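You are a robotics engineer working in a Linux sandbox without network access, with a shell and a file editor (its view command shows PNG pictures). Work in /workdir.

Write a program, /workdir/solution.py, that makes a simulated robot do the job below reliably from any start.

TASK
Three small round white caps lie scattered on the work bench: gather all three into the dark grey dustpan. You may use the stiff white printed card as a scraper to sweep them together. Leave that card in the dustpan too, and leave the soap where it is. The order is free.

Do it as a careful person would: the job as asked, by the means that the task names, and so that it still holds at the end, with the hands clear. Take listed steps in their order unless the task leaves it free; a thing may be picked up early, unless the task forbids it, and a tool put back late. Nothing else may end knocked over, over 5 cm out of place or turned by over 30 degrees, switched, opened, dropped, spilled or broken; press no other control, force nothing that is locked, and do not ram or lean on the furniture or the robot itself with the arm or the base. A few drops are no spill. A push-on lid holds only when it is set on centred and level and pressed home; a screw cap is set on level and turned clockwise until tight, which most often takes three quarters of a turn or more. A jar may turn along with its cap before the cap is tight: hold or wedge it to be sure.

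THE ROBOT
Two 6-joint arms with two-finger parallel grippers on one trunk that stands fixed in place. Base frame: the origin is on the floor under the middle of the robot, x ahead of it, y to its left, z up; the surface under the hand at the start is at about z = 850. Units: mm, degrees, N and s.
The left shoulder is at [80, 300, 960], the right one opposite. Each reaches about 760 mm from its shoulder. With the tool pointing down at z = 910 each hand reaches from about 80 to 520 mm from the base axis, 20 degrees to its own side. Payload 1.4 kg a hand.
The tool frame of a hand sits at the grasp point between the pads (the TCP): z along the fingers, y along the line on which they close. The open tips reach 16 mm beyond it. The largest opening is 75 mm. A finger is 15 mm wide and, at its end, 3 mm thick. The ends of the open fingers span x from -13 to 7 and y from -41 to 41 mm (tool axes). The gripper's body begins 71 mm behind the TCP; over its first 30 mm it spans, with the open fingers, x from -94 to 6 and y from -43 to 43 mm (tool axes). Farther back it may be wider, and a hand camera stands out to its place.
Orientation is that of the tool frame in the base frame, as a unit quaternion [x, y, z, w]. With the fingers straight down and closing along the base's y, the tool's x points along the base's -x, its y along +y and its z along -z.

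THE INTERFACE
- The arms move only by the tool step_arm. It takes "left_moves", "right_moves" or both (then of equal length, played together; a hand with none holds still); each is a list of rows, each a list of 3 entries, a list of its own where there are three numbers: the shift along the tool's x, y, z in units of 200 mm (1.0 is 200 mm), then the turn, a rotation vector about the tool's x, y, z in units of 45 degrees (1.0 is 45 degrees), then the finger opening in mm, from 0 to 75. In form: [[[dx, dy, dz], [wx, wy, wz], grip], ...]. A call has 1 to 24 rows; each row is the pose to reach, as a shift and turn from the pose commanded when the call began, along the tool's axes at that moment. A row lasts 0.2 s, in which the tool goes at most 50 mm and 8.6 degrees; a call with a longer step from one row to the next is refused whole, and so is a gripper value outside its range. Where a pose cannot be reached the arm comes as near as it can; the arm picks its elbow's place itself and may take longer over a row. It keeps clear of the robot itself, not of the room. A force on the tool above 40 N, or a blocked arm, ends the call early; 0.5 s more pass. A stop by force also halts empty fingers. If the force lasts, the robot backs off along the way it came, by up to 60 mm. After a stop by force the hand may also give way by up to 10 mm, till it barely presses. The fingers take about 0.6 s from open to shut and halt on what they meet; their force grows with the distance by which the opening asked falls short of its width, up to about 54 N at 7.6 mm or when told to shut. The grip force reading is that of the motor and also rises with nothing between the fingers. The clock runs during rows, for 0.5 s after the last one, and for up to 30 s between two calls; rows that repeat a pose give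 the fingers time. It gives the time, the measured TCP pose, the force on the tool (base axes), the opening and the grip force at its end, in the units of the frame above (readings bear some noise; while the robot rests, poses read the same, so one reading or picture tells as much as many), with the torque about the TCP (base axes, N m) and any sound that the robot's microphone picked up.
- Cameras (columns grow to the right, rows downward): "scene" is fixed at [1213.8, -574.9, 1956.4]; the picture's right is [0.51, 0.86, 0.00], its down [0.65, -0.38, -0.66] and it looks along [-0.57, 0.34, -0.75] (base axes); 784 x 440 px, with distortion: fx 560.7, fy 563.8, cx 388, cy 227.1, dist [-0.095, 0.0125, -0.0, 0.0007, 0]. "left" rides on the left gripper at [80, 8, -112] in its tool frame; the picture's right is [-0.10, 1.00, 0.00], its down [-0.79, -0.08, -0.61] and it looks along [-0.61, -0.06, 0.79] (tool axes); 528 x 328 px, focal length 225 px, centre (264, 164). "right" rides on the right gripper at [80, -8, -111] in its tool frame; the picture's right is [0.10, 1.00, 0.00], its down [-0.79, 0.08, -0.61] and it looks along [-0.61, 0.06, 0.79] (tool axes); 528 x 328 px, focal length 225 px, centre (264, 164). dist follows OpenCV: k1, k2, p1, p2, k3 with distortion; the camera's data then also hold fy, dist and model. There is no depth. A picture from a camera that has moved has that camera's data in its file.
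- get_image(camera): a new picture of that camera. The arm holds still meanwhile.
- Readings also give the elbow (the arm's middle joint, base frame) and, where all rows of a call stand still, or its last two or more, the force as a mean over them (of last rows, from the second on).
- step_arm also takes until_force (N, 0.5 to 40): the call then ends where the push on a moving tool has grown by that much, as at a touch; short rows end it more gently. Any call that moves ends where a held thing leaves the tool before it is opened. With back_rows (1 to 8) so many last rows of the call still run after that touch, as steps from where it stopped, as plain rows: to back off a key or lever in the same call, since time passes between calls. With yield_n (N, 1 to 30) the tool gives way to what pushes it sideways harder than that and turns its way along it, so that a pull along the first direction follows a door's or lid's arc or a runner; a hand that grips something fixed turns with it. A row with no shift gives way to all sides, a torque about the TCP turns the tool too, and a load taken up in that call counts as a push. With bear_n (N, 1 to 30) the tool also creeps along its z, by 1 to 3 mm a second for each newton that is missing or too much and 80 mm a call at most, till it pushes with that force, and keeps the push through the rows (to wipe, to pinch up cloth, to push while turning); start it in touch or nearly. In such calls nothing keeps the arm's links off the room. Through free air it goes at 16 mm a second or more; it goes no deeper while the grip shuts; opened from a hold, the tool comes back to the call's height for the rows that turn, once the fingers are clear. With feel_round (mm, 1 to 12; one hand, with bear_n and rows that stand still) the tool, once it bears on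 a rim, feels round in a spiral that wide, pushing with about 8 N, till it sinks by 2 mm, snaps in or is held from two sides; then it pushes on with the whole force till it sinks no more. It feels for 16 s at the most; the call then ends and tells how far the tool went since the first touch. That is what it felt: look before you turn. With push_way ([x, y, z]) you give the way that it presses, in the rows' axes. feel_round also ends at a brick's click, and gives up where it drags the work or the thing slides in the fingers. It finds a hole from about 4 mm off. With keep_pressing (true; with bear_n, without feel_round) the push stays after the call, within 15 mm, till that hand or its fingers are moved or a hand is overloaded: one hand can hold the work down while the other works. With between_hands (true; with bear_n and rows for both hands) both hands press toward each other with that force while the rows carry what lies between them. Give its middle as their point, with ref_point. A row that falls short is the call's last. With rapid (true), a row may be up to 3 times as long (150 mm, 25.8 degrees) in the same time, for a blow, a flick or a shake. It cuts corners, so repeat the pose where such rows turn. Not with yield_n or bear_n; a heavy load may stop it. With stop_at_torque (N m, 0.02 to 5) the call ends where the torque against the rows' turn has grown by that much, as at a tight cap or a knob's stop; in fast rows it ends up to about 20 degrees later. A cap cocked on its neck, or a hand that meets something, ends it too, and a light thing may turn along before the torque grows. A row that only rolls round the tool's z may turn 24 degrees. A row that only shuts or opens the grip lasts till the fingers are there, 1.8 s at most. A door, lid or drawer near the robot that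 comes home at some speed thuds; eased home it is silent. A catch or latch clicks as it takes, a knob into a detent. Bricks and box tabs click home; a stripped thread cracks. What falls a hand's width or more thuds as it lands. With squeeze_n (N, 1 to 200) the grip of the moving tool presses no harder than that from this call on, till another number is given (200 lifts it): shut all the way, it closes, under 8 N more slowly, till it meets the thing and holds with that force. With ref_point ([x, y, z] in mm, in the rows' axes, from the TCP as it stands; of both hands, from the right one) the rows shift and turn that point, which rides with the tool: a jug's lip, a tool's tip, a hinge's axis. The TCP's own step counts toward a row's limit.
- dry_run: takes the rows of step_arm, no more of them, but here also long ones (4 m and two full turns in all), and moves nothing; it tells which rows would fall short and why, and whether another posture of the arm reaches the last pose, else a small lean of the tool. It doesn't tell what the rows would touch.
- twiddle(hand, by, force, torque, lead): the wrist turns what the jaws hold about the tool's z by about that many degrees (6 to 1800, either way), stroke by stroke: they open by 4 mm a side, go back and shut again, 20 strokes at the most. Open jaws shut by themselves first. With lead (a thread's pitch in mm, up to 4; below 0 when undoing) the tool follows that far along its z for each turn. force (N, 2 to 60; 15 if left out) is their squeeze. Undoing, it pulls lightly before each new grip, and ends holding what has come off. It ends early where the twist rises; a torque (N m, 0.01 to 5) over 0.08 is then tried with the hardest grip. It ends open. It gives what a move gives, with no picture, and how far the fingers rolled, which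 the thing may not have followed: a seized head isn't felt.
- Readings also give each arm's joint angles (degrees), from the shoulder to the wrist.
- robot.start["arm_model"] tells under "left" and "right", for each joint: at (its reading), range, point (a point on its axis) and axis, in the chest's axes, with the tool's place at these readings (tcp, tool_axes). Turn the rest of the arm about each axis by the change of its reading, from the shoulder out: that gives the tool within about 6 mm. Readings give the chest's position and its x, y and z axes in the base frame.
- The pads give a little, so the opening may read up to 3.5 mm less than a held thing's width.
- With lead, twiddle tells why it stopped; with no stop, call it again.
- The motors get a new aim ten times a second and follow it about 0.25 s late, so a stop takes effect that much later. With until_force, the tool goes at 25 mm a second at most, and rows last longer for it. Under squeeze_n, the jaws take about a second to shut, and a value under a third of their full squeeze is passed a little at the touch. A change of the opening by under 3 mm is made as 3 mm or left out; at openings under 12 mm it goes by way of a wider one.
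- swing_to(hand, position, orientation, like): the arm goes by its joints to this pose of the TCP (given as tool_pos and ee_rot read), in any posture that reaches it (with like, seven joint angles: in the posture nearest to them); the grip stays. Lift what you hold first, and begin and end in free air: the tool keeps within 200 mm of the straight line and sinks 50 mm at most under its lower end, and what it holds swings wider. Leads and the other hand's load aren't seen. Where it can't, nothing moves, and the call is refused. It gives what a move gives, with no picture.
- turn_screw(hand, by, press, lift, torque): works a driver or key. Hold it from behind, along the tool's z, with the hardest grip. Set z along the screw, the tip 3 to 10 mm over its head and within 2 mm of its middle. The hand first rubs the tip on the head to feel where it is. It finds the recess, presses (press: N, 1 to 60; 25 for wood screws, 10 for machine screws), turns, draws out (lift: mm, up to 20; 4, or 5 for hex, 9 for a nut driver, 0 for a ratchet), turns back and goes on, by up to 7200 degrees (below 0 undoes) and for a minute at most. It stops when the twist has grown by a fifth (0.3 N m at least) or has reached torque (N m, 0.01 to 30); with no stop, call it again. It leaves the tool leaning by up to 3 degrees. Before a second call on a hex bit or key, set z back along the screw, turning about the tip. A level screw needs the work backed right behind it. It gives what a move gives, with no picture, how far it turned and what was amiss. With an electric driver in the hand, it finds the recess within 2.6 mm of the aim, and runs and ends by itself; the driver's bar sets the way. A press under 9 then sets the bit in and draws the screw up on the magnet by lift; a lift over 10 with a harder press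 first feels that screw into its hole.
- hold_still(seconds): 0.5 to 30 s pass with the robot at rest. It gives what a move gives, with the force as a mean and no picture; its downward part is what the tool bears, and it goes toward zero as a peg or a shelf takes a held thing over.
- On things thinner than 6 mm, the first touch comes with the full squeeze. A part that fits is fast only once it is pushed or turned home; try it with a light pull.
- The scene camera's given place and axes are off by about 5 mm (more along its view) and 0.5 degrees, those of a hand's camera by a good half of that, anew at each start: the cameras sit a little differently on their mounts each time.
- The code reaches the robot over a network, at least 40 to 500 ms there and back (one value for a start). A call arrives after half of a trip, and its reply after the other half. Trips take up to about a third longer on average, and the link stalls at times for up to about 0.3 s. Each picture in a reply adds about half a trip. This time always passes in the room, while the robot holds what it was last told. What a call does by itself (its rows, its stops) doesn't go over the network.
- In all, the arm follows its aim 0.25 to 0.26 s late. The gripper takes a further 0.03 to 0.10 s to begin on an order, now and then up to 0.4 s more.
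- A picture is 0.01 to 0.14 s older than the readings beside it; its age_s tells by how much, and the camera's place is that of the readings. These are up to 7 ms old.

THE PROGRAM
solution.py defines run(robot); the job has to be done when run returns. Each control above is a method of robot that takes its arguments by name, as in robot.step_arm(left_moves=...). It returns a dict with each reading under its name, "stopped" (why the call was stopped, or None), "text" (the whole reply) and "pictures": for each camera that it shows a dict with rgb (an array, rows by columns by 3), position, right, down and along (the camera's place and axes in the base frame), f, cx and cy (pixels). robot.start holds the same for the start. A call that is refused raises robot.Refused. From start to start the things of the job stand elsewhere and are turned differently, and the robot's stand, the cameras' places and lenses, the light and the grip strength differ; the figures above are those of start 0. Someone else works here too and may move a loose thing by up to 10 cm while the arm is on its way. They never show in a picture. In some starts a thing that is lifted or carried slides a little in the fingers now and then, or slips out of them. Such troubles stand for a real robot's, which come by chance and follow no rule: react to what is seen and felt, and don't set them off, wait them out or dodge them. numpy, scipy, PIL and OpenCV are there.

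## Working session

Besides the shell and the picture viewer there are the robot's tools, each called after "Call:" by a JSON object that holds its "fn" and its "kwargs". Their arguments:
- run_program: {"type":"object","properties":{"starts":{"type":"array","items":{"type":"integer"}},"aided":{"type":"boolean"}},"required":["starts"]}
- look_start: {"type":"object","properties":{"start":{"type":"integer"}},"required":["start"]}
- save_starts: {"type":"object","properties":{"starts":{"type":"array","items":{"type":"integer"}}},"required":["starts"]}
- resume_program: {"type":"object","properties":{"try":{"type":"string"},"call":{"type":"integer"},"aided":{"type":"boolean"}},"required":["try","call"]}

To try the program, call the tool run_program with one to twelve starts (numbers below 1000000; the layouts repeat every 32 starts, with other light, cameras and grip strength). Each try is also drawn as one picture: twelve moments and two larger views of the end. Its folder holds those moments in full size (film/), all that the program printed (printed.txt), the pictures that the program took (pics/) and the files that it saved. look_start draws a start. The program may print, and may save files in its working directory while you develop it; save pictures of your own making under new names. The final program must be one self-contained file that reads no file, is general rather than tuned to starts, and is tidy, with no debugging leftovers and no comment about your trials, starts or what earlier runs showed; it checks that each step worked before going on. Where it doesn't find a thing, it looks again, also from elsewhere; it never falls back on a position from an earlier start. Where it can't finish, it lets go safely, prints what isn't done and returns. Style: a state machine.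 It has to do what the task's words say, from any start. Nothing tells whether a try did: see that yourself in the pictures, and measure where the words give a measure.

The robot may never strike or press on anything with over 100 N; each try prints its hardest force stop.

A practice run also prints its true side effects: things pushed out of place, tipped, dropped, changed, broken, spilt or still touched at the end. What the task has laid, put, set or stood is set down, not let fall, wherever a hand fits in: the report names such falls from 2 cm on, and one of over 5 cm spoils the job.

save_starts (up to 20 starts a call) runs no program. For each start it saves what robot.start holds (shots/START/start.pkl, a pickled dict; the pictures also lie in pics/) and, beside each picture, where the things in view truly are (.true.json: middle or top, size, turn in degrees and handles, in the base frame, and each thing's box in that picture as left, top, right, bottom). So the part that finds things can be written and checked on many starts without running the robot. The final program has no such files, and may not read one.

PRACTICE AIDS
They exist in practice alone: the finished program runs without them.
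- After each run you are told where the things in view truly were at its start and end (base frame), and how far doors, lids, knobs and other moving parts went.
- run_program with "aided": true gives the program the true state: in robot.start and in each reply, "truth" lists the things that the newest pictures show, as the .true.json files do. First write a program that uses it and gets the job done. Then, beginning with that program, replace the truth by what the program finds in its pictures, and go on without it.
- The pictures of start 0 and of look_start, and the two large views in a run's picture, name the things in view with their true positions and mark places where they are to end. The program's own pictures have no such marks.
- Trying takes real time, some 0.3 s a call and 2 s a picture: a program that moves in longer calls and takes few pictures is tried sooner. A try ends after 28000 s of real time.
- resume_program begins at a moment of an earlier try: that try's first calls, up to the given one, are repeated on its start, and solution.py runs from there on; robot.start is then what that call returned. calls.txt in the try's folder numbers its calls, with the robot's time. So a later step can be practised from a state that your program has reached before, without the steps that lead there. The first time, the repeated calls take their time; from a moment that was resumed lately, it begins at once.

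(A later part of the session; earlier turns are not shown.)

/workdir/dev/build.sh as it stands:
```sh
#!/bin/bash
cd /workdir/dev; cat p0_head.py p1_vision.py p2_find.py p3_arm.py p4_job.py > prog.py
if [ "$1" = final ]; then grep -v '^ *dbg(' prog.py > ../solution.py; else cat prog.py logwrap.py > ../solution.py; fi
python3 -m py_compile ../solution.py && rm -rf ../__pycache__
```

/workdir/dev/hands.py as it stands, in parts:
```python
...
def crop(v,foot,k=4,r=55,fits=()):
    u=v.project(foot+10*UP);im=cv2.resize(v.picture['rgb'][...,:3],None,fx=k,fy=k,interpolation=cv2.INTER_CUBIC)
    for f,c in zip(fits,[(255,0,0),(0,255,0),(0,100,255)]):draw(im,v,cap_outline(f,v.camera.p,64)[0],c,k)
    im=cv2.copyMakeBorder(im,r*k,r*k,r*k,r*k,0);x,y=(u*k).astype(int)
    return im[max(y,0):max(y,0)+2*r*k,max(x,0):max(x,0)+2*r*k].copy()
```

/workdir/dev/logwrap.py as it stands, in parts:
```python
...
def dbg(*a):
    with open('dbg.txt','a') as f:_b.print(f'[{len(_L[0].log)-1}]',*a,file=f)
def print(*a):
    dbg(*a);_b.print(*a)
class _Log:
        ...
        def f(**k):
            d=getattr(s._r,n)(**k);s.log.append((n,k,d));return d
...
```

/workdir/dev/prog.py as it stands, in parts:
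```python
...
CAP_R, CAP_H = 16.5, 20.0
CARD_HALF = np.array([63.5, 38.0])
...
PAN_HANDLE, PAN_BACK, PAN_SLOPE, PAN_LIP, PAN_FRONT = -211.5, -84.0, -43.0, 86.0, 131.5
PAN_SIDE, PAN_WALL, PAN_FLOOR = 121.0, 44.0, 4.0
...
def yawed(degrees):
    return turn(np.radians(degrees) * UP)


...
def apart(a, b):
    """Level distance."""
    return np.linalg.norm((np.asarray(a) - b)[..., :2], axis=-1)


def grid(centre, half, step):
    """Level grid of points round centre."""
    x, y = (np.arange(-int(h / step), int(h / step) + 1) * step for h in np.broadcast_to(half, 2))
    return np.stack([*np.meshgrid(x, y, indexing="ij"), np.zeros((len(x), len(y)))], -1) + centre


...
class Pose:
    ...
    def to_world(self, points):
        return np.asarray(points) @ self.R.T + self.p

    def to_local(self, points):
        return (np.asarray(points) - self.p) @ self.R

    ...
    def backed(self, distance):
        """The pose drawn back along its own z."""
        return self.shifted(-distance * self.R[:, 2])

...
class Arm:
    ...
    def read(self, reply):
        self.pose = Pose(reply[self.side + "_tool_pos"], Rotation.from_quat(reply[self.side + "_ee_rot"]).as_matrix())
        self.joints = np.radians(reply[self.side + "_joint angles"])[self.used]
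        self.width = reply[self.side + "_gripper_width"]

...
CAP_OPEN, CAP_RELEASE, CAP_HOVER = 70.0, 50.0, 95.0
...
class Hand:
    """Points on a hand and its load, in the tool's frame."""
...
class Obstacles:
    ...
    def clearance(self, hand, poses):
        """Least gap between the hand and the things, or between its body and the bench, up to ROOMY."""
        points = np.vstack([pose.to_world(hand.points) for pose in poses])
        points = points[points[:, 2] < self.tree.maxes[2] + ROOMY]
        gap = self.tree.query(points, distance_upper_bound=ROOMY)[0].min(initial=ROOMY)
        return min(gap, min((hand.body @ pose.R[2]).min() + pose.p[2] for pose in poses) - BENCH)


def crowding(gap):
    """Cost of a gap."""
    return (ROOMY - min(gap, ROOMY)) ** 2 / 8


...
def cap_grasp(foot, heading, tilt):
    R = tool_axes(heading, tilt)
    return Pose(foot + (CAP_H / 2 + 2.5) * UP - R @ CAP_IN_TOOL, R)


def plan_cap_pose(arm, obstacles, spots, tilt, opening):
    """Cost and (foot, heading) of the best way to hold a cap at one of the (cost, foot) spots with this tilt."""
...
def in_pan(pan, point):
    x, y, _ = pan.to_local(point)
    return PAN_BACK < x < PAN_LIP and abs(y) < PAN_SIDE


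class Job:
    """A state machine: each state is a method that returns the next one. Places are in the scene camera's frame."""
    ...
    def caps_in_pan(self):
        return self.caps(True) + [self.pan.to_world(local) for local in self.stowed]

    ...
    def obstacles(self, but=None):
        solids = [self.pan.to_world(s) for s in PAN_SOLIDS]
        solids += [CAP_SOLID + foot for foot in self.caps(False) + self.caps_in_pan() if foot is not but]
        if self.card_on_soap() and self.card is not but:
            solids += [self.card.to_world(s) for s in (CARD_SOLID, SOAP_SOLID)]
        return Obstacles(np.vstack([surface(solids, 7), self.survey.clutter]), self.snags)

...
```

Call:
{"fn": "run_program", "kwargs": {"starts": [65,66,67,68,69,70,71,72,73,74,75,76]}}

```text
start 65: the program ran to its end; ended at 208 s after 139 calls; force stops 0; side effects: none; picture: runs/019_start65/film.png
truly, at the start (base frame, mm): lime shampoo cap middle [410.0, 70.0, 860.0], turned 90.0 degrees; dustpan middle [482.0, -209.0, 882.0], turned -80.0 degrees; gummy bottle cap middle [560.0, 220.0, 860.0], turned 90.0 degrees; musk shampoo cap middle [430.0, 190.0, 860.0], turned 90.0 degrees; shelf care card middle [550.0, 80.0, 914.0], turned 90.0 degrees; shea soap box middle [550.0, 80.0, 882.0], turned 90.0 degrees; self-inking stamp middle [670.0, -420.0, 894.0], turned -90.0 degrees; stamp's sprung foot middle [670.0, -420.0, 869.0], slid to -0.0 (shut 0.0, open 12.0); dusty rose soap pack middle [730.0, 295.0, 879.0], turned 90.0 degrees; dusty lemon soap pack middle [740.0, 180.0, 878.0], turned 90.0 degrees; sticky herbal soap pack middle [730.0, -80.0, 878.0], turned 90.0 degrees; dusty aqua soap pack middle [720.0, 50.0, 878.0], turned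 90.0 degrees
truly, at the end (base frame, mm): lime shampoo cap middle [419.0, -256.0, 864.0], turned 52.0 degrees; dustpan middle [482.0, -209.0, 882.0], turned -80.0 degrees; gummy bottle cap middle [527.0, -235.0, 864.0], turned 8.0 degrees; musk shampoo cap middle [476.0, -283.0, 864.0], turned 100.0 degrees; shelf care card middle [540.0, -259.0, 854.0], turned 100.0 degrees
truly, parts that move: stamp's sprung foot slides from 0 (shut) to 12 (open) mm: -0 at the start, -0 to -0 on the way, -0 at the end; top pedestal drawer slides from 0 (shut) to 455 (open) mm: 0 at the start, 0 to 0 on the way, 0 at the end
Done: the three caps and the card lie in the dustpan.

start 66: the program ran to its end; ended at 188 s after 128 calls; force stops 0; side effects: none; picture: runs/019_start66/film.png
truly, at the start (base frame, mm): lime shampoo cap middle [410.0, 70.0, 860.0], turned 90.0 degrees; dustpan middle [486.0, -182.0, 882.0], turned 82.0 degrees; gummy bottle cap middle [560.0, 220.0, 860.0], turned 90.0 degrees; musk shampoo cap middle [430.0, 190.0, 860.0], turned 90.0 degrees; shelf care card middle [550.0, 80.0, 914.0], turned 90.0 degrees; shea soap box middle [550.0, 80.0, 882.0], turned 90.0 degrees; self-inking stamp middle [670.0, -420.0, 894.0], turned -90.0 degrees; stamp's sprung foot middle [670.0, -420.0, 869.0], slid to -0.0 (shut 0.0, open 12.0); dusty rose soap pack middle [730.0, 295.0, 879.0], turned 90.0 degrees; dusty lemon soap pack middle [740.0, 180.0, 878.0], turned 90.0 degrees; sticky herbal soap pack middle [730.0, -80.0, 878.0], turned 90.0 degrees; dusty aqua soap pack middle [720.0, 50.0, 878.0], turned 90.0 degrees
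truly, at the end (base frame, mm): lime shampoo cap middle [458.0, -125.0, 864.0], turned 67.0 degrees; dustpan middle [485.0, -182.0, 882.0], turned 82.0 degrees; gummy bottle cap middle [475.0, -187.0, 863.0], turned 107.0 degrees; musk shampoo cap middle [405.0, -137.0, 864.0], turned 33.0 degrees; shelf care card middle [544.0, -135.0, 854.0], turned 83.0 degrees
truly, parts that move: stamp's sprung foot slides from 0 (shut) to 12 (open) mm: -0 at the start, -0 to -0 on the way, -0 at the end
Done: the three caps and the card lie in the dustpan.

start 67: the program ran to its end; ended at 213 s after 125 calls; force stops 0; side effects: none; picture: runs/019_start67/film.png
truly, at the start (base frame, mm): lime shampoo cap middle [410.0, 70.0, 860.0], turned 90.0 degrees; dustpan middle [481.0, -204.0, 882.0], turned 77.0 degrees; gummy bottle cap middle [560.0, 220.0, 860.0], turned 90.0 degrees; musk shampoo cap middle [430.0, 190.0, 860.0], turned 90.0 degrees; shelf care card middle [550.0, 80.0, 914.0], turned 90.0 degrees; shea soap box middle [550.0, 80.0, 882.0], turned 90.0 degrees; dusty rose soap pack middle [730.0, 295.0, 879.0], turned 90.0 degrees; dusty lemon soap pack middle [740.0, 180.0, 878.0], turned 90.0 degrees; self-inking stamp middle [670.0, -420.0, 894.0], turned -90.0 degrees; stamp's sprung foot middle [670.0, -420.0, 869.0], slid to -0.0 (shut 0.0, open 12.0); dusty aqua soap pack middle [720.0, 50.0, 878.0], turned 90.0 degrees
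truly, at the end (base frame, mm): lime shampoo cap middle [454.0, -160.0, 864.0], turned 64.0 degrees; dustpan middle [481.0, -204.0, 882.0], turned 77.0 degrees; gummy bottle cap middle [539.0, -163.0, 864.0], turned -12.0 degrees; musk shampoo cap middle [413.0, -114.0, 864.0], turned 7.0 degrees; shelf care card middle [547.0, -162.0, 854.0], turned 78.0 degrees
truly, parts that move: stamp's sprung foot slides from 0 (shut) to 12 (open) mm: -0 at the start, -0 to -0 on the way, -0 at the end; scan key slides from 0 (shut) to 2 (open) mm: -0 at the start, -0 to -0 on the way, -0 at the end; kitchen scale tare button slides from 0 (shut) to 2 (open) mm: -0 at the start, -0 to -0 on the way, -0 at the end
Done: the three caps and the card lie in the dustpan.

start 68: the program ran to its end; ended at 163 s after 110 calls; force stops 0; side effects: none; picture: runs/019_start68/film.png
truly, at the start (base frame, mm): lime shampoo cap middle [360.0, 20.0, 860.0], turned 90.0 degrees; dustpan middle [424.0, -285.0, 882.0], turned 77.0 degrees; gummy bottle cap middle [510.0, 170.0, 860.0], turned 90.0 degrees; musk shampoo cap middle [380.0, 140.0, 860.0], turned 90.0 degrees; shelf care card middle [500.0, 30.0, 914.0], turned 90.0 degrees; shea soap box middle [500.0, 30.0, 882.0], turned 90.0 degrees; dusty rose soap pack middle [680.0, 245.0, 879.0], turned 90.0 degrees; sticky herbal soap pack middle [680.0, -130.0, 878.0], turned 90.0 degrees; dusty lemon soap pack middle [690.0, 130.0, 878.0], turned 90.0 degrees; self-inking stamp middle [620.0, -470.0, 894.0], turned -90.0 degrees; stamp's sprung foot middle [620.0, -470.0, 869.0], slid to -0.0 (shut 0.0, open 12.0); dusty aqua soap pack middle [670.0, 0.0, 878.0], turned 90.0 degrees; wad of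 shrink film middle [800.0, 303.0, 855.0], its own corners [[783.0, 291.0, 850.0], [818.0, 334.0, 858.0], [827.0, 312.0, 859.0], [775.0, 272.0, 852.0]], 24% lying open; scan key middle [800.0, -370.0, 879.0], slid to -0.0 (shut 0.0, open 2.0)
truly, at the end (base frame, mm): lime shampoo cap middle [403.0, -224.0, 864.0], turned 55.0 degrees; dustpan middle [423.0, -285.0, 882.0], turned 77.0 degrees; gummy bottle cap middle [400.0, -280.0, 863.0], turned 71.0 degrees; musk shampoo cap middle [347.0, -226.0, 864.0], turned 30.0 degrees; shelf care card middle [487.0, -242.0, 854.0], turned 74.0 degrees
truly, parts that move: stamp's sprung foot slides from 0 (shut) to 12 (open) mm: -0 at the start, -0 to -0 on the way, -0 at the end; scan key slides from 0 (shut) to 2 (open) mm: -0 at the start, -0 to -0 on the way, -0 at the end; kitchen scale tare button slides from 0 (shut) to 2 (open) mm: -0 at the start, -0 to -0 on the way, -0 at the end
Done: the three caps and the card lie in the dustpan.

start 69: the program ran to its end; ended at 174 s after 109 calls; force stops 0; side effects: none; picture: runs/019_start69/film.png
truly, at the start (base frame, mm): lime shampoo cap middle [360.0, 20.0, 860.0], turned 90.0 degrees; dustpan middle [449.0, -227.0, 882.0], turned -90.0 degrees; gummy bottle cap middle [510.0, 170.0, 860.0], turned 90.0 degrees; musk shampoo cap middle [380.0, 140.0, 860.0], turned 90.0 degrees; shelf care card middle [500.0, 30.0, 914.0], turned 90.0 degrees; self-inking stamp middle [620.0, -470.0, 894.0], turned -90.0 degrees; stamp's sprung foot middle [620.0, -470.0, 869.0], slid to -0.0 (shut 0.0, open 12.0); dusty rose soap pack middle [680.0, 245.0, 879.0], turned 90.0 degrees; shea soap box middle [500.0, 30.0, 882.0], turned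 90.0 degrees; sticky herbal soap pack middle [680.0, -130.0, 878.0], turned 90.0 degrees; dusty lemon soap pack middle [690.0, 130.0, 878.0], turned 90.0 degrees; dusty aqua soap pack middle [670.0, 0.0, 878.0], turned 90.0 degrees
truly, at the end (base frame, mm): lime shampoo cap middle [379.0, -261.0, 864.0], turned 50.0 degrees; dustpan middle [448.0, -227.0, 882.0], turned -90.0 degrees; gummy bottle cap middle [434.0, -237.0, 863.0], turned 123.0 degrees; musk shampoo cap middle [426.0, -290.0, 864.0], turned 8.0 degrees; shelf care card middle [499.0, -284.0, 854.0], turned 90.0 degrees
truly, parts that move: stamp's sprung foot slides from 0 (shut) to 12 (open) mm: -0 at the start, -0 to -0 on the way, -0 at the end
Done: the three caps and the card lie in the dustpan.

start 70: the program ran to its end; ended at 199 s after 132 calls; force stops 0; side effects: none; picture: runs/019_start70/film.png
truly, at the start (base frame, mm): lime shampoo cap middle [460.0, 70.0, 860.0], turned 90.0 degrees; dustpan middle [503.0, -374.0, 882.0], turned 78.0 degrees; gummy bottle cap middle [610.0, 220.0, 860.0], turned 90.0 degrees; musk shampoo cap middle [480.0, 190.0, 860.0], turned 90.0 degrees; shelf care card middle [600.0, 80.0, 914.0], turned 90.0 degrees; shea soap box middle [600.0, 80.0, 882.0], turned 90.0 degrees; dusty rose soap pack middle [780.0, 295.0, 879.0], turned 90.0 degrees; dusty lemon soap pack middle [790.0, 180.0, 878.0], turned 90.0 degrees; self-inking stamp middle [720.0, -420.0, 894.0], turned -90.0 degrees; stamp's sprung foot middle [720.0, -420.0, 869.0], slid to -0.0 (shut 0.0, open 12.0); dusty aqua soap pack middle [770.0, 50.0, 878.0], turned 90.0 degrees
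truly, at the end (base frame, mm): lime shampoo cap middle [479.0, -309.0, 864.0], turned 45.0 degrees; dustpan middle [503.0, -374.0, 882.0], turned 78.0 degrees; gummy bottle cap middle [565.0, -345.0, 864.0], turned 19.0 degrees; musk shampoo cap middle [431.0, -316.0, 864.0], turned 27.0 degrees; shelf care card middle [565.0, -336.0, 854.0], turned 78.0 degrees
truly, parts that move: stamp's sprung foot slides from 0 (shut) to 12 (open) mm: -0 at the start, -0 to -0 on the way, -0 at the end; top pedestal drawer slides from 0 (shut) to 455 (open) mm: 0 at the start, 0 to 0 on the way, 0 at the end; scan key slides from 0 (shut) to 2 (open) mm: -0 at the start, -0 to -0 on the way, -0 at the end; print key slides from 0 (shut) to 2 (open) mm: -0 at the start, -0 to -0 on the way, -0 at the end
Done: the three caps and the card lie in the dustpan.

start 71: the program ran to its end; ended at 223 s after 127 calls; force stops 0; side effects: none; picture: runs/019_start71/film.png
truly, at the start (base frame, mm): lime shampoo cap middle [410.0, 20.0, 860.0], turned 90.0 degrees; dustpan middle [454.0, -257.0, 882.0], turned 90.0 degrees; gummy bottle cap middle [560.0, 170.0, 860.0], turned 90.0 degrees; musk shampoo cap middle [430.0, 140.0, 860.0], turned 90.0 degrees; shelf care card middle [550.0, 30.0, 914.0], turned 90.0 degrees; shea soap box middle [550.0, 30.0, 882.0], turned 90.0 degrees; self-inking stamp middle [670.0, -470.0, 894.0], turned -90.0 degrees; stamp's sprung foot middle [670.0, -470.0, 869.0], slid to -0.0 (shut 0.0, open 12.0); dusty rose soap pack middle [730.0, 245.0, 879.0], turned 90.0 degrees; sticky herbal soap pack middle [730.0, -130.0, 878.0], turned 90.0 degrees; dusty lemon soap pack middle [740.0, 130.0, 878.0], turned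 90.0 degrees; dusty aqua soap pack middle [720.0, 0.0, 878.0], turned 90.0 degrees
truly, at the end (base frame, mm): lime shampoo cap middle [423.0, -218.0, 864.0], turned 58.0 degrees; dustpan middle [454.0, -257.0, 882.0], turned 90.0 degrees; gummy bottle cap middle [440.0, -170.0, 864.0], turned 87.0 degrees; musk shampoo cap middle [371.0, -184.0, 864.0], turned 29.0 degrees; shelf care card middle [505.0, -200.0, 854.0], turned 90.0 degrees
truly, parts that move: stamp's sprung foot slides from 0 (shut) to 12 (open) mm: -0 at the start, -0 to -0 on the way, -0 at the end; scan key slides from 0 (shut) to 2 (open) mm: -0 at the start, -0 to -0 on the way, -0 at the end
Done: the three caps and the card lie in the dustpan.

start 72: the program ran to its end; ended at 195 s after 130 calls; force stops 0; side effects: none; picture: runs/019_start72/film.png
truly, at the start (base frame, mm): lime shampoo cap middle [460.0, 170.0, 860.0], turned 90.0 degrees; dustpan middle [508.0, -281.0, 882.0], turned 73.0 degrees; gummy bottle cap middle [610.0, 320.0, 860.0], turned 90.0 degrees; musk shampoo cap middle [480.0, 290.0, 860.0], turned 90.0 degrees; shelf care card middle [600.0, 180.0, 914.0], turned 90.0 degrees; shea soap box middle [600.0, 180.0, 882.0], turned 90.0 degrees; dusty lemon soap pack middle [790.0, 280.0, 878.0], turned 90.0 degrees; dusty rose soap pack middle [780.0, 395.0, 879.0], turned 90.0 degrees; dusty aqua soap pack middle [770.0, 150.0, 878.0], turned 90.0 degrees; self-inking stamp middle [720.0, -320.0, 894.0], turned -90.0 degrees; stamp's sprung foot middle [720.0, -320.0, 869.0], slid to -0.0 (shut 0.0, open 12.0)
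truly, at the end (base frame, mm): lime shampoo cap middle [477.0, -214.0, 864.0], turned 70.0 degrees; dustpan middle [507.0, -280.0, 882.0], turned 73.0 degrees; gummy bottle cap middle [577.0, -239.0, 864.0], turned 22.0 degrees; musk shampoo cap middle [448.0, -264.0, 863.0], turned 94.0 degrees; shelf care card middle [557.0, -233.0, 854.0], turned 74.0 degrees
truly, parts that move: stamp's sprung foot slides from 0 (shut) to 12 (open) mm: -0 at the start, -0 to -0 on the way, -0 at the end; print key slides from 0 (shut) to 2 (open) mm: -0 at the start, -0 to -0 on the way, -0 at the end; top pedestal drawer slides from 0 (shut) to 455 (open) mm: 0 at the start, 0 to 0 on the way, 0 at the end; spray bottle trigger turns from 0 (shut) to 20 (open) degrees: -0 at the start, -0 to -0 on the way, -0 at the end; scan key slides from 0 (shut) to 2 (open) mm: -0 at the start, -0 to -0 on the way, -0 at the end
Done: the three caps and the card lie in the dustpan.

start 73: the program ran to its end; ended at 155 s after 105 calls; force stops 0; side effects: none; picture: runs/019_start73/film.png
truly, at the start (base frame, mm): lime shampoo cap middle [360.0, 20.0, 860.0], turned 90.0 degrees; dustpan middle [431.0, -234.0, 882.0], turned -95.0 degrees; gummy bottle cap middle [510.0, 170.0, 860.0], turned 90.0 degrees; musk shampoo cap middle [380.0, 140.0, 860.0], turned 90.0 degrees; shelf care card middle [500.0, 30.0, 914.0], turned 90.0 degrees; self-inking stamp middle [620.0, -470.0, 894.0], turned -90.0 degrees; stamp's sprung foot middle [620.0, -470.0, 869.0], slid to -0.0 (shut 0.0, open 12.0); dusty rose soap pack middle [680.0, 245.0, 879.0], turned 90.0 degrees; shea soap box middle [500.0, 30.0, 882.0], turned 90.0 degrees; sticky herbal soap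 pack middle [680.0, -130.0, 878.0], turned 90.0 degrees; dusty lemon soap pack middle [690.0, 130.0, 878.0], turned 90.0 degrees; dusty aqua soap pack middle [670.0, 0.0, 878.0], turned 90.0 degrees; scan key middle [800.0, -370.0, 879.0], slid to -0.0 (shut 0.0, open 2.0)
truly, at the end (base frame, mm): lime shampoo cap middle [356.0, -262.0, 864.0], turned 51.0 degrees; dustpan middle [432.0, -235.0, 882.0], turned -95.0 degrees; gummy bottle cap middle [431.0, -256.0, 864.0], turned 124.0 degrees; musk shampoo cap middle [403.0, -298.0, 864.0], turned 15.0 degrees; shelf care card middle [485.0, -301.0, 854.0], turned 84.0 degrees
truly, parts that move: stamp's sprung foot slides from 0 (shut) to 12 (open) mm: -0 at the start, -0 to -0 on the way, -0 at the end; scan key slides from 0 (shut) to 2 (open) mm: -0 at the start, -0 to -0 on the way, -0 at the end; kitchen scale tare button slides from 0 (shut) to 2 (open) mm: -0 at the start, -0 to -0 on the way, -0 at the end
set_cap: stopped in row 10 (left hand): the held thing left the tool; the commanded pose is now the measured one
Done: the three caps and the card lie in the dustpan.

start 74: the program ran to its end; ended at 193 s after 112 calls; force stops 0; side effects: none; picture: runs/019_start74/film.png
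truly, at the start (base frame, mm): lime shampoo cap middle [410.0, -30.0, 860.0], turned 90.0 degrees; dustpan middle [473.0, -417.0, 882.0], turned 83.0 degrees; gummy bottle cap middle [560.0, 120.0, 860.0], turned 90.0 degrees; musk shampoo cap middle [430.0, 90.0, 860.0], turned 90.0 degrees; shelf care card middle [550.0, -20.0, 914.0], turned 90.0 degrees; shea soap box middle [550.0, -20.0, 882.0], turned 90.0 degrees; self-inking stamp middle [670.0, -520.0, 894.0], turned -90.0 degrees; stamp's sprung foot middle [670.0, -520.0, 869.0], slid to -0.0 (shut 0.0, open 12.0); dusty rose soap pack middle [730.0, 195.0, 879.0], turned 90.0 degrees; sticky herbal soap pack middle [730.0, -180.0, 878.0], turned 90.0 degrees; dusty aqua soap pack middle [720.0, -50.0, 878.0], turned 90.0 degrees; dusty lemon soap pack middle [740.0, 80.0, 878.0], turned 90.0 degrees
truly, at the end (base frame, mm): lime shampoo cap middle [443.0, -374.0, 864.0], turned 39.0 degrees; dustpan middle [473.0, -417.0, 882.0], turned 83.0 degrees; gummy bottle cap middle [540.0, -384.0, 864.0], turned 65.0 degrees; musk shampoo cap middle [392.0, -336.0, 864.0], turned 39.0 degrees; shelf care card middle [531.0, -370.0, 854.0], turned 81.0 degrees
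truly, parts that move: stamp's sprung foot slides from 0 (shut) to 12 (open) mm: -0 at the start, -0 to -0 on the way, -0 at the end; scan key slides from 0 (shut) to 2 (open) mm: -0 at the start, -0 to -0 on the way, -0 at the end; kitchen scale tare button slides from 0 (shut) to 2 (open) mm: -0 at the start, -0 to -0 on the way, -0 at the end; print key slides from 0 (shut) to 2 (open) mm: -0 at the start, -0 to -0 on the way, -0 at the end; spray bottle trigger turns from 0 (shut) to 20 (open) degrees: -0 at the start, -0 to -0 on the way, -0 at the end; top pedestal drawer slides from 0 (shut) to 455 (open) mm: 0 at the start, 0 to 0 on the way, 0 at the end
Done: the three caps and the card lie in the dustpan.

start 75: the program ran to its end; ended at 160 s after 110 calls; force stops 0; side effects: none; picture: runs/019_start75/film.png
truly, at the start (base frame, mm): lime shampoo cap middle [410.0, -30.0, 860.0], turned 90.0 degrees; dustpan middle [500.0, -358.0, 882.0], turned 90.0 degrees; gummy bottle cap middle [560.0, 120.0, 860.0], turned 90.0 degrees; musk shampoo cap middle [430.0, 90.0, 860.0], turned 90.0 degrees; shelf care card middle [550.0, -20.0, 914.0], turned 90.0 degrees; shea soap box middle [550.0, -20.0, 882.0], turned 90.0 degrees; self-inking stamp middle [670.0, -520.0, 894.0], turned -90.0 degrees; stamp's sprung foot middle [670.0, -520.0, 869.0], slid to -0.0 (shut 0.0, open 12.0); dusty rose soap pack middle [730.0, 195.0, 879.0], turned 90.0 degrees; sticky herbal soap pack middle [730.0, -180.0, 878.0], turned 90.0 degrees; dusty aqua soap pack middle [720.0, -50.0, 878.0], turned 90.0 degrees; dusty lemon soap pack middle [740.0, 80.0, 878.0], turned 90.0 degrees
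truly, at the end (base frame, mm): lime shampoo cap middle [470.0, -329.0, 864.0], turned 49.0 degrees; dustpan middle [500.0, -359.0, 882.0], turned 90.0 degrees; gummy bottle cap middle [569.0, -333.0, 864.0], turned 46.0 degrees; musk shampoo cap middle [418.0, -293.0, 864.0], turned 47.0 degrees; shelf care card middle [550.0, -309.0, 854.0], turned 89.0 degrees
truly, parts that move: stamp's sprung foot slides from 0 (shut) to 12 (open) mm: -0 at the start, -0 to -0 on the way, -0 at the end; scan key slides from 0 (shut) to 2 (open) mm: -0 at the start, -0 to -0 on the way, -0 at the end; kitchen scale tare button slides from 0 (shut) to 2 (open) mm: -0 at the start, -0 to -0 on the way, -0 at the end; print key slides from 0 (shut) to 2 (open) mm: -0 at the start, -0 to -0 on the way, -0 at the end; top pedestal drawer slides from 0 (shut) to 455 (open) mm: 0 at the start, 0 to 0 on the way, 0 at the end
Done: the three caps and the card lie in the dustpan.

start 76: the program ran to its end; ended at 199 s after 138 calls; force stops 0; side effects: none; picture: runs/019_start76/film.png
truly, at the start (base frame, mm): lime shampoo cap middle [410.0, 20.0, 860.0], turned 90.0 degrees; dustpan middle [500.0, -308.0, 882.0], turned 90.0 degrees; gummy bottle cap middle [560.0, 170.0, 860.0], turned 90.0 degrees; musk shampoo cap middle [430.0, 140.0, 860.0], turned 90.0 degrees; shelf care card middle [550.0, 30.0, 914.0], turned 90.0 degrees; shea soap box middle [550.0, 30.0, 882.0], turned 90.0 degrees; self-inking stamp middle [670.0, -470.0, 894.0], turned -90.0 degrees; stamp's sprung foot middle [670.0, -470.0, 869.0], slid to -0.0 (shut 0.0, open 12.0); dusty rose soap pack middle [730.0, 245.0, 879.0], turned 90.0 degrees; sticky herbal soap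 pack middle [730.0, -130.0, 878.0], turned 90.0 degrees; dusty lemon soap pack middle [740.0, 130.0, 878.0], turned 90.0 degrees; dusty aqua soap pack middle [720.0, 0.0, 878.0], turned 90.0 degrees
truly, at the end (base frame, mm): lime shampoo cap middle [467.0, -270.0, 864.0], turned 50.0 degrees; dustpan middle [500.0, -308.0, 882.0], turned 90.0 degrees; gummy bottle cap middle [568.0, -267.0, 864.0], turned 27.0 degrees; musk shampoo cap middle [415.0, -234.0, 864.0], turned 25.0 degrees; shelf care card middle [551.0, -253.0, 854.0], turned 89.0 degrees
truly, parts that move: stamp's sprung foot slides from 0 (shut) to 12 (open) mm: -0 at the start, -0 to -0 on the way, -0 at the end; scan key slides from 0 (shut) to 2 (open) mm: -0 at the start, -0 to -0 on the way, -0 at the end; kitchen scale tare button slides from 0 (shut) to 2 (open) mm: -0 at the start, -0 to -0 on the way, -0 at the end
Done: the three caps and the card lie in the dustpan.
```

View /workdir/runs/019_start73/film.png

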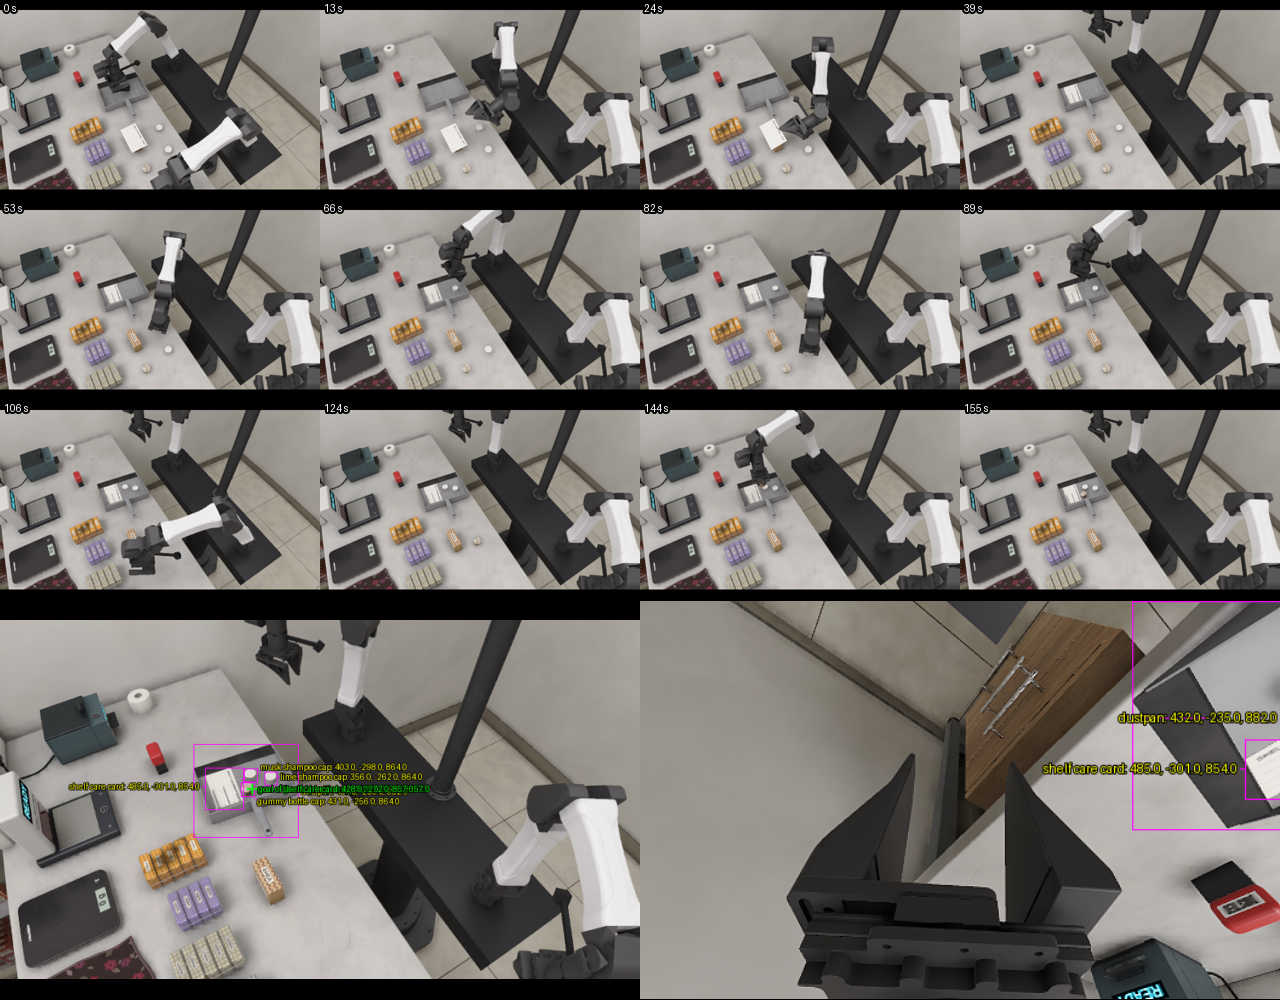

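```bash
cd /workdir; ls runs/019_start73 runs/019_start73/pics | head -80; cat runs/019_start73/calls.txt | cut -c1-200 | sed -n 40,80p; grep -h "spot" runs/018*/dbg.txt | cut -c1-120 | grep -v " -0.[0-9]\]" | head -40
```

```text
runs/019_start73:
calls.txt
film
film.png
pics
printed.txt
solution.py

runs/019_start73/pics:
000_left.json
000_left.png
000_right.json
000_right.png
000_scene.json
000_scene.png
003_right.json
003_right.png
007_left.json
007_left.png
008_scene.json
008_scene.png
012_right.json
012_right.png
014_right.json
014_right.png
018_right.json
018_right.png
021_scene.json
021_scene.png
022_scene.json
022_scene.png
025_scene.json
025_scene.png
033_scene.json
033_scene.png
037_right.json
037_right.png
039_right.json
039_right.png
042_right.json
042_right.png
044_scene.json
044_scene.png
048_scene.json
048_scene.png
054_right.json
054_right.png
057_scene.json
057_scene.png
061_right.json
061_right.png
063_right.json
063_right.png
065_right.json
065_right.png
068_scene.json
068_scene.png
072_scene.json
072_scene.png
078_right.json
078_right.png
081_scene.json
081_scene.png
084_left.json
084_left.png
087_left.json
087_left.png
089_left.json
089_left.png
100_scene.json
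100_scene.png
103_right.json
103_right.png
106_right.json
106_right.png
108_right.json
108_right.png
110_scene.json
110_scene.png
113_scene.json
40 58.9 s step_arm
41 58.9 s get_image
42 60.8 s step_arm
43 62.5 s step_arm
44 63.9 s step_arm
45 66.1 s step_arm
46 66.1 s get_image
47 67.7 s step_arm
48 69.2 s swing_to
49 69.3 s get_image
50 73.4 s swing_to
51 74.6 s step_arm
52 74.7 s get_image
53 76.5 s step_arm
54 76.6 s get_image
55 78.8 s step_arm
56 78.8 s get_image
57 82.0 s step_arm
58 82.0 s get_image
59 84.4 s step_arm
60 89.2 s step_arm
61 89.2 s get_image
62 91.1 s step_arm
63 92.8 s step_arm
64 93.8 s step_arm
65 96.0 s step_arm
66 96.0 s get_image
67 97.6 s step_arm
68 99.1 s swing_to
69 99.2 s get_image
70 103.0 s swing_to
71 104.2 s step_arm
72 104.3 s get_image
73 106.4 s step_arm
74 106.5 s get_image
75 108.4 s step_arm
76 108.5 s get_image
77 111.8 s step_arm
78 113.2 s step_arm
79 116.7 s step_arm
80 117.6 s step_arm
[47] spot [ 370.2 -263.2  854.1] [-5. 34.  4.] 6.734052012940151 lift 26.0
[87] spot [ 387.5 -212.3  854.1] [46. 17.  4.] 59.96715554274834 lift 48.0
[108] spot [370.  42. 850.] [299.2  39.   -0. ] -39.80011504420718 lift 26.0
[127] spot [ 472.2 -263.8  854. ] [ -5. -68.   4.] 4.987822172515353 lift 26.0
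[38] spot [ 456.6 -327.5  854. ] [-5. 34.  4.] -3.949958215405437 lift 26.0
[57] spot [460.   6. 850.] [325.7  64.7   0. ] -36.30658541025321 lift 26.0
[76] spot [ 409.3 -287.   854. ] [29. 85.  4.] -17.859983608179643 lift 48.0
[98] spot [460.   6. 850.] [324.8  65.9  -0. ] -36.30658541025321 lift 26.0
[117] spot [ 479.4 -276.4  854. ] [46. 17.  4.] 48.23951627300216 lift 48.0
[40] spot [ 473.8 -228.5  853.8] [-5. 34.  4.] 9.819161339412908 lift 26.0
[59] spot [424.   6. 850.] [226.4  96.6   0.2] -38.91801622146344 lift 26.0
[78] spot [ 424.8 -191.7  853.8] [29. 85.  4.] -3.4526261136931353 lift 48.0
[101] spot [424.   6. 850.] [226.6  96.5   0.2] -38.91801622146344 lift 26.0
[120] spot [ 493.6 -178.6  853.8] [46. 17.  4.] 60.65191531191016 lift 48.0
[38] spot [ 357.9 -277.3  853.9] [ -5. -68.   4.] 4.370098314465453 lift 70.0
[58] spot [ 415.4 -296.6  853.9] [ 29. -17.   4.] 0.5568901410448327 lift 90.0
[102] spot [ 398.2 -231.2  853.9] [-39. -17.   4.] 106.52320865848212 lift 90.0
[38] spot [ 507.7 -275.3  853.9] [-5. 34.  4.] 3.142638263644959 lift 26.0
[57] spot [460.   6. 850.] [276.4  81.4   0.2] -36.32518521866607 lift 26.0
[78] spot [ 456.6 -241.4  853.9] [29. 85.  4.] -11.61048840012976 lift 48.0
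[102] spot [460.   6. 850.] [275.7  82.    0.2] -36.32518521866607 lift 26.0
[121] spot [ 524.8 -223.8  853.9] [46. 17.  4.] 54.30193938500277 lift 48.0
[40] spot [ 466.4 -214.9  853.8] [-5. 34.  4.] 11.850455836479236 lift 26.0
[59] spot [424.   6. 850.] [215.8  76.7   0.2] -38.93340854106082 lift 26.0
[78] spot [ 415.4 -180.8  853.8] [29. 85.  4.] -1.4297425570951923 lift 48.0
[97] spot [424.   6. 850.] [216.2  76.2   0.2] -38.93340854106082 lift 26.0
[116] spot [ 483.2 -164.2  853.8] [46. 17.  4.] 62.81645172308072 lift 48.0
[38] spot [ 501.5 -204.4  853.8] [12. 34.  4.] 12.216239008894423 lift 26.0
[57] spot [478.   6. 850.] [212.  103.4   0.2] -35.12060942049087 lift 26.0
[76] spot [ 457.1 -246.7  853.8] [-39.  68.   4.] 77.65142405296628 lift 70.0
[95] spot [478.   6. 850.] [212.  103.4   0.2] -35.12060942049087 lift 26.0
[114] spot [ 459.4 -160.   853.8] [46. 85.  4.] -25.68175093977717 lift 48.0
[46] spot [ 478.1 -297.4  853.9] [-5. 34.  4.] 0.32465176271724455 lift 26.0
[65] spot [424.   6. 850.] [293.7 115.1   0. ] -38.95428718981974 lift 26.0
[84] spot [ 430.6 -260.4  853.9] [29. 85.  4.] -13.921896151036602 lift 48.0
[103] spot [424.   6. 850.] [295.8 114.3  -0. ] -38.95428718981974 lift 26.0
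[126] spot [ 499.6 -251.1  853.9] [46. 17.  4.] 51.31841279229247 lift 48.0
[40] spot [ 478.9 -196.2  854.1] [12. 34.  4.] 13.937999924020447 lift 26.0
[78] spot [ 426.7 -209.   854.1] [-5. 85.  4.] -6.039566218776539 lift 48.0
[116] spot [ 545.4 -218.7  854. ] [ -5. -34.   4.] 9.524021747417398 lift 26.0
```

```bash
cd /workdir; python3 - <<'EOF'
from PIL import Image
d='runs/019_start73/pics/'
a=Image.open(d+'089_left.png').convert('RGB');b=Image.open(d+'100_scene.png').convert('RGB');c=Image.open(d+'081_scene.png').convert('RGB')
o=Image.new('RGB',(1056,328*2+330));o.paste(a.resize((1056,656),Image.LANCZOS),(0,0))
o.paste(c.crop((240,170,504,335+0)).resize((528,330),Image.LANCZOS),(0,656));o.paste(b.crop((240,170,504,335)).resize((528,330),Image.LANCZOS),(528,656))
o.save('/tmp/v.png')
EOF
sed -n 76,105p runs/019_start73/calls.txt; cat runs/019_start73/printed.txt; grep -l "left the tool" runs/*/printed.txt runs/*/dbg.txt 2>/dev/null
```

```text
76 108.5 s get_image
77 111.8 s step_arm
78 113.2 s step_arm
79 116.7 s step_arm
80 117.6 s step_arm
81 119.2 s step_arm
82 120.8 s step_arm
83 122.1 s step_arm
84 124.0 s swing_to
85 124.1 s get_image
86 128.6 s swing_to
87 129.8 s step_arm
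88 129.8 s get_image
89 132.0 s step_arm
90 132.0 s get_image
91 134.2 s step_arm
92 134.3 s get_image
93 137.4 s step_arm
94 137.5 s get_image
95 140.3 s step_arm
96 143.9 s step_arm
97 144.0 s get_image
98 146.0 s step_arm
99 147.8 s step_arm
100 149.3 s step_arm
101 151.5 s step_arm
102 151.6 s get_image
103 153.2 s step_arm
104 154.6 s swing_to
105 154.7 s get_image
set_cap: stopped in row 10 (left hand): the held thing left the tool; the commanded pose is now the measured one
Done: the three caps and the card lie in the dustpan.
runs/019_start73/printed.txt
```

View /tmp/v.png

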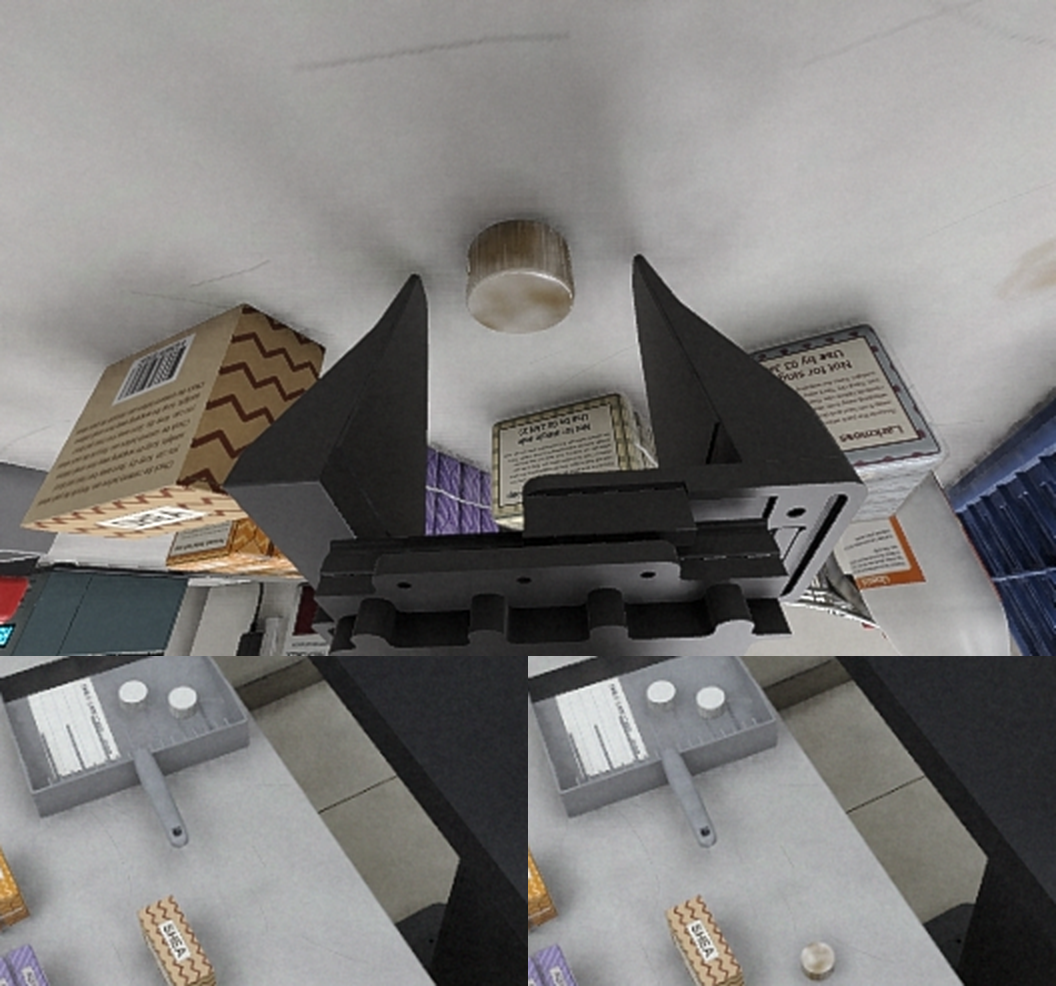

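```bash
cd /workdir/dev; cat > t16.py <<'EOF'
import sys,re,glob,pickle,types,time,numpy as np
import prog as P
from prog import *
np.set_printoptions(precision=0,suppress=True,linewidth=200)
cases=[]
seen=set()
for run in sorted(glob.glob('../runs/01[348]_*')):
    n=int(run.split('start')[1])%32
    if n in seen: continue
    t=open(run+'/dbg.txt').read()
    pan=re.findall(r'\] pan [\d.]+ \[(.*?)\] ([-\d.]+)',t)[-1];card=re.findall(r'\] card (?:again )?[\d.]+ \[(.*?)\] ([-\d.]+)',t)[-1]
    pan=Pose(np.array(pan[0].split(),float),yawed(float(pan[1])));card=Pose(np.array(card[0].split(),float),yawed(float(card[1])))
    if not in_pan(pan,card.p): continue
    seen.add(n);cases.append((n,pan,card))
    if len(cases)==1: start=pickle.load(open(run+'/log.pkl','rb'))[0][2]
robot=types.SimpleNamespace(start=start)
def variant(step=17,half=(51,85),lip=12,cw=0.4,coff=8,near=0.0,capw=1.0,keep=25,cx=-5,spread=0.0):
    def pan_spots(self):
        spots, others = [], self.caps_in_pan()
        for local in grid([cx, 0, PAN_FLOOR], half, step).reshape(-1, 3):
            foot = self.pan.to_world(local)
            wall = min(local[0] - PAN_BACK, PAN_LIP - lip - local[0], PAN_SIDE - abs(local[1])) - CAP_R
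            cap = min([apart(foot, other) for other in others], default=np.inf) - 2 * CAP_R
            card = (np.abs(self.card.to_local(foot)[:2]) - CARD_HALF).max() - CAP_R
            if cap > 10:
                spots.append((crowding(wall) + capw*crowding(cap) + cw * crowding(max(card + coff, 0))+near*max(card,0)+spread*(local[0]+84), foot))
        return sorted(spots, key=lambda spot: spot[0])[:keep]
    return pan_spots
def test(name,f,verbose=False):
    out=[];t0=time.time()
    for n,pan,card in cases:
        job=Job(robot);job.pan,job.card=pan,card;job.survey=types.SimpleNamespace(clutter=np.zeros((0,3)))
        row=[]
        for k in range(3):
            ob=job.obstacles();sp=f(job)
            best=min(((*plan_cap_pose(job.right,ob,sp,t,CAP_RELEASE),t,c) for c,t in [(0,20),(1,27)]),key=lambda r:r[0]+r[3])
            (foot,h),t=best[1],best[2];pose=cap_grasp(foot,h,t)
            gap=ob.clearance(Hand(CAP_RELEASE),[pose,pose.backed(30)])
            l=pan.to_local(foot);cg=(np.abs(card.to_local(foot)[:2])-CARD_HALF).max()-CAP_R
            row.append((l[0],l[1],cg,gap));job.stowed.append(l)
        out.append(row)
        if verbose:print(n,round(pan.yaw),pan.to_local(card.p)[:2],np.array(row).tolist().__repr__() if 0 else [np.array(r).round().tolist() for r in row])
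    o=np.array(out)
    print(name,'x>40:',(o[...,0]>40).sum(),'max x %.0f'%o[...,0].max(),'on card:',(o[...,2]<-10).sum(),'edge:',((o[...,2]>=-10)&(o[...,2]<3)).sum(),'gap pct',np.percentile(o[...,3],[0,5,25,50]),'%.0fs'%(time.time()-t0),flush=True)
if __name__=='__main__':
    print(len(cases))
    test('old',variant(lip=8),True)
    test('now',variant())
    test('a',variant(lip=14,cw=0.8,coff=17,near=0.2))
    test('b',variant(lip=14,cw=0.8,coff=17,near=0.2,step=11,half=(44,88),keep=50,spread=0.1))
EOF
python3 - <<'EOF'
import re
s=open('/workdir/dev/build.sh').read()
EOF
./build.sh final; timeout 560 python3 t16.py
```

```text
30
0 81 [  7. -52.] [[-5.0, 34.0, 31.0, 25.0], [29.0, 85.0, 84.0, 17.0], [46.0, 17.0, 17.0, 21.0]]
1 -82 [11. 44.] [[-5.0, -68.0, 54.0, 25.0], [29.0, -17.0, 9.0, 25.0], [-5.0, 51.0, -45.0, 25.0]]
2 83 [  4. -55.] [[12.0, 17.0, 18.0, 25.0], [-5.0, 68.0, 69.0, 25.0], [46.0, 68.0, 69.0, 17.0]]
3 77 [  0. -50.] [[-5.0, 34.0, 30.0, 23.0], [29.0, 85.0, 80.0, 18.0], [46.0, 17.0, 12.0, 21.0]]
5 -88 [10. 68.] [[-5.0, -68.0, 82.0, 25.0], [29.0, -17.0, 30.0, 25.0], [-22.0, 0.0, 15.0, 19.0]]
6 79 [ -6. -74.] [[-5.0, 0.0, 19.0, 25.0], [-5.0, 68.0, 87.0, 25.0], [46.0, 34.0, 49.0, 20.0]]
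7 90 [ -2. -46.] [[-5.0, 34.0, 26.0, 24.0], [29.0, 85.0, 77.0, 22.0], [46.0, 17.0, 9.0, 19.0]]
9 -99 [ 4. 50.] [[-5.0, -68.0, 63.0, 24.0], [29.0, -17.0, 13.0, 25.0], [-39.0, -17.0, 11.0, 9.0]]
21 90 [ 12. -52.] [[-5.0, 34.0, 32.0, 25.0], [29.0, 85.0, 82.0, 18.0], [46.0, 17.0, 13.0, 20.0]]
29 83 [  6. -46.] [[12.0, 34.0, 26.0, 25.0], [29.0, 85.0, 76.0, 23.0], [-39.0, 68.0, 61.0, 10.0]]
8 73 [  5. -45.] [[12.0, 34.0, 24.0, 25.0], [-5.0, 85.0, 75.0, 19.0], [-39.0, 17.0, 7.0, 14.0]]
10 83 [  6. -53.] [[-5.0, 34.0, 32.0, 25.0], [29.0, 85.0, 83.0, 20.0], [46.0, 17.0, 15.0, 21.0]]
11 91 [  7. -53.] [[-5.0, 34.0, 33.0, 25.0], [29.0, 85.0, 83.0, 21.0], [46.0, 17.0, 15.0, 19.0]]
12 89 [  4. -57.] [[-5.0, 17.0, 19.0, 25.0], [29.0, 68.0, 72.0, 25.0], [46.0, -0.0, 5.0, 19.0]]
13 -86 [ 3. 58.] [[-5.0, -68.0, 71.0, 25.0], [29.0, -17.0, 20.0, 25.0], [-22.0, -0.0, 4.0, 18.0]]
14 95 [  9. -54.] [[-5.0, 34.0, 33.0, 25.0], [29.0, 85.0, 85.0, 19.0], [46.0, 17.0, 18.0, 18.0]]
15 89 [  3. -53.] [[-5.0, 34.0, 32.0, 25.0], [29.0, 85.0, 85.0, 22.0], [46.0, 17.0, 18.0, 16.0]]
16 84 [ -3. -52.] [[-5.0, 34.0, 32.0, 25.0], [29.0, 85.0, 83.0, 19.0], [46.0, 17.0, 14.0, 21.0]]
17 95 [  9. -52.] [[-5.0, 34.0, 31.0, 25.0], [29.0, 85.0, 83.0, 18.0], [46.0, 17.0, 16.0, 17.0]]
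18 105 [  4. -54.] [[-5.0, 34.0, 34.0, 25.0], [29.0, 85.0, 83.0, 19.0], [46.0, 17.0, 15.0, 16.0]]
20 90 [  4. -54.] [[-5.0, 34.0, 34.0, 25.0], [29.0, 85.0, 84.0, 20.0], [46.0, 17.0, 16.0, 18.0]]
22 85 [  6. -56.] [[-5.0, 17.0, 19.0, 25.0], [29.0, 68.0, 69.0, 25.0], [-5.0, -68.0, -43.0, 25.0]]
23 87 [ 20. -51.] [[-5.0, 34.0, 30.0, 24.0], [29.0, 85.0, 81.0, 20.0], [46.0, 17.0, 13.0, 20.0]]
24 -75 [21. 51.] [[-5.0, -68.0, 65.0, 25.0], [29.0, -17.0, 13.0, 25.0], [-39.0, -17.0, 15.0, 11.0]]
25 90 [ 14. -50.] [[-5.0, 34.0, 30.0, 25.0], [29.0, 85.0, 81.0, 20.0], [46.0, 17.0, 13.0, 18.0]]
26 90 [ 16. -52.] [[-5.0, 34.0, 32.0, 24.0], [29.0, 85.0, 82.0, 20.0], [46.0, 17.0, 14.0, 19.0]]
27 77 [ 21. -49.] [[12.0, 34.0, 29.0, 25.0], [-5.0, 85.0, 80.0, 20.0], [-39.0, 17.0, 12.0, 13.0]]
28 85 [ 20. -50.] [[-5.0, 34.0, 30.0, 25.0], [29.0, 85.0, 81.0, 16.0], [46.0, 17.0, 13.0, 19.0]]
30 90 [ 20. -51.] [[-5.0, 34.0, 30.0, 24.0], [29.0, 85.0, 81.0, 21.0], [46.0, 17.0, 13.0, 19.0]]
31 108 [ 17. -51.] [[-5.0, 34.0, 30.0, 25.0], [29.0, 85.0, 81.0, 20.0], [46.0, 17.0, 14.0, 19.0]]
old x>40: 21 max x 46 on card: 2 edge: 0 gap pct [ 9. 14. 19. 21.] 10s
now x>40: 11 max x 46 on card: 8 edge: 3 gap pct [ 9. 13. 20. 24.] 11s
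a x>40: 5 max x 46 on card: 0 edge: 11 gap pct [ 7. 10. 20. 25.] 9s
b x>40: 0 max x 39 on card: 0 edge: 7 gap pct [ 9. 11. 16. 25.] 16s
```

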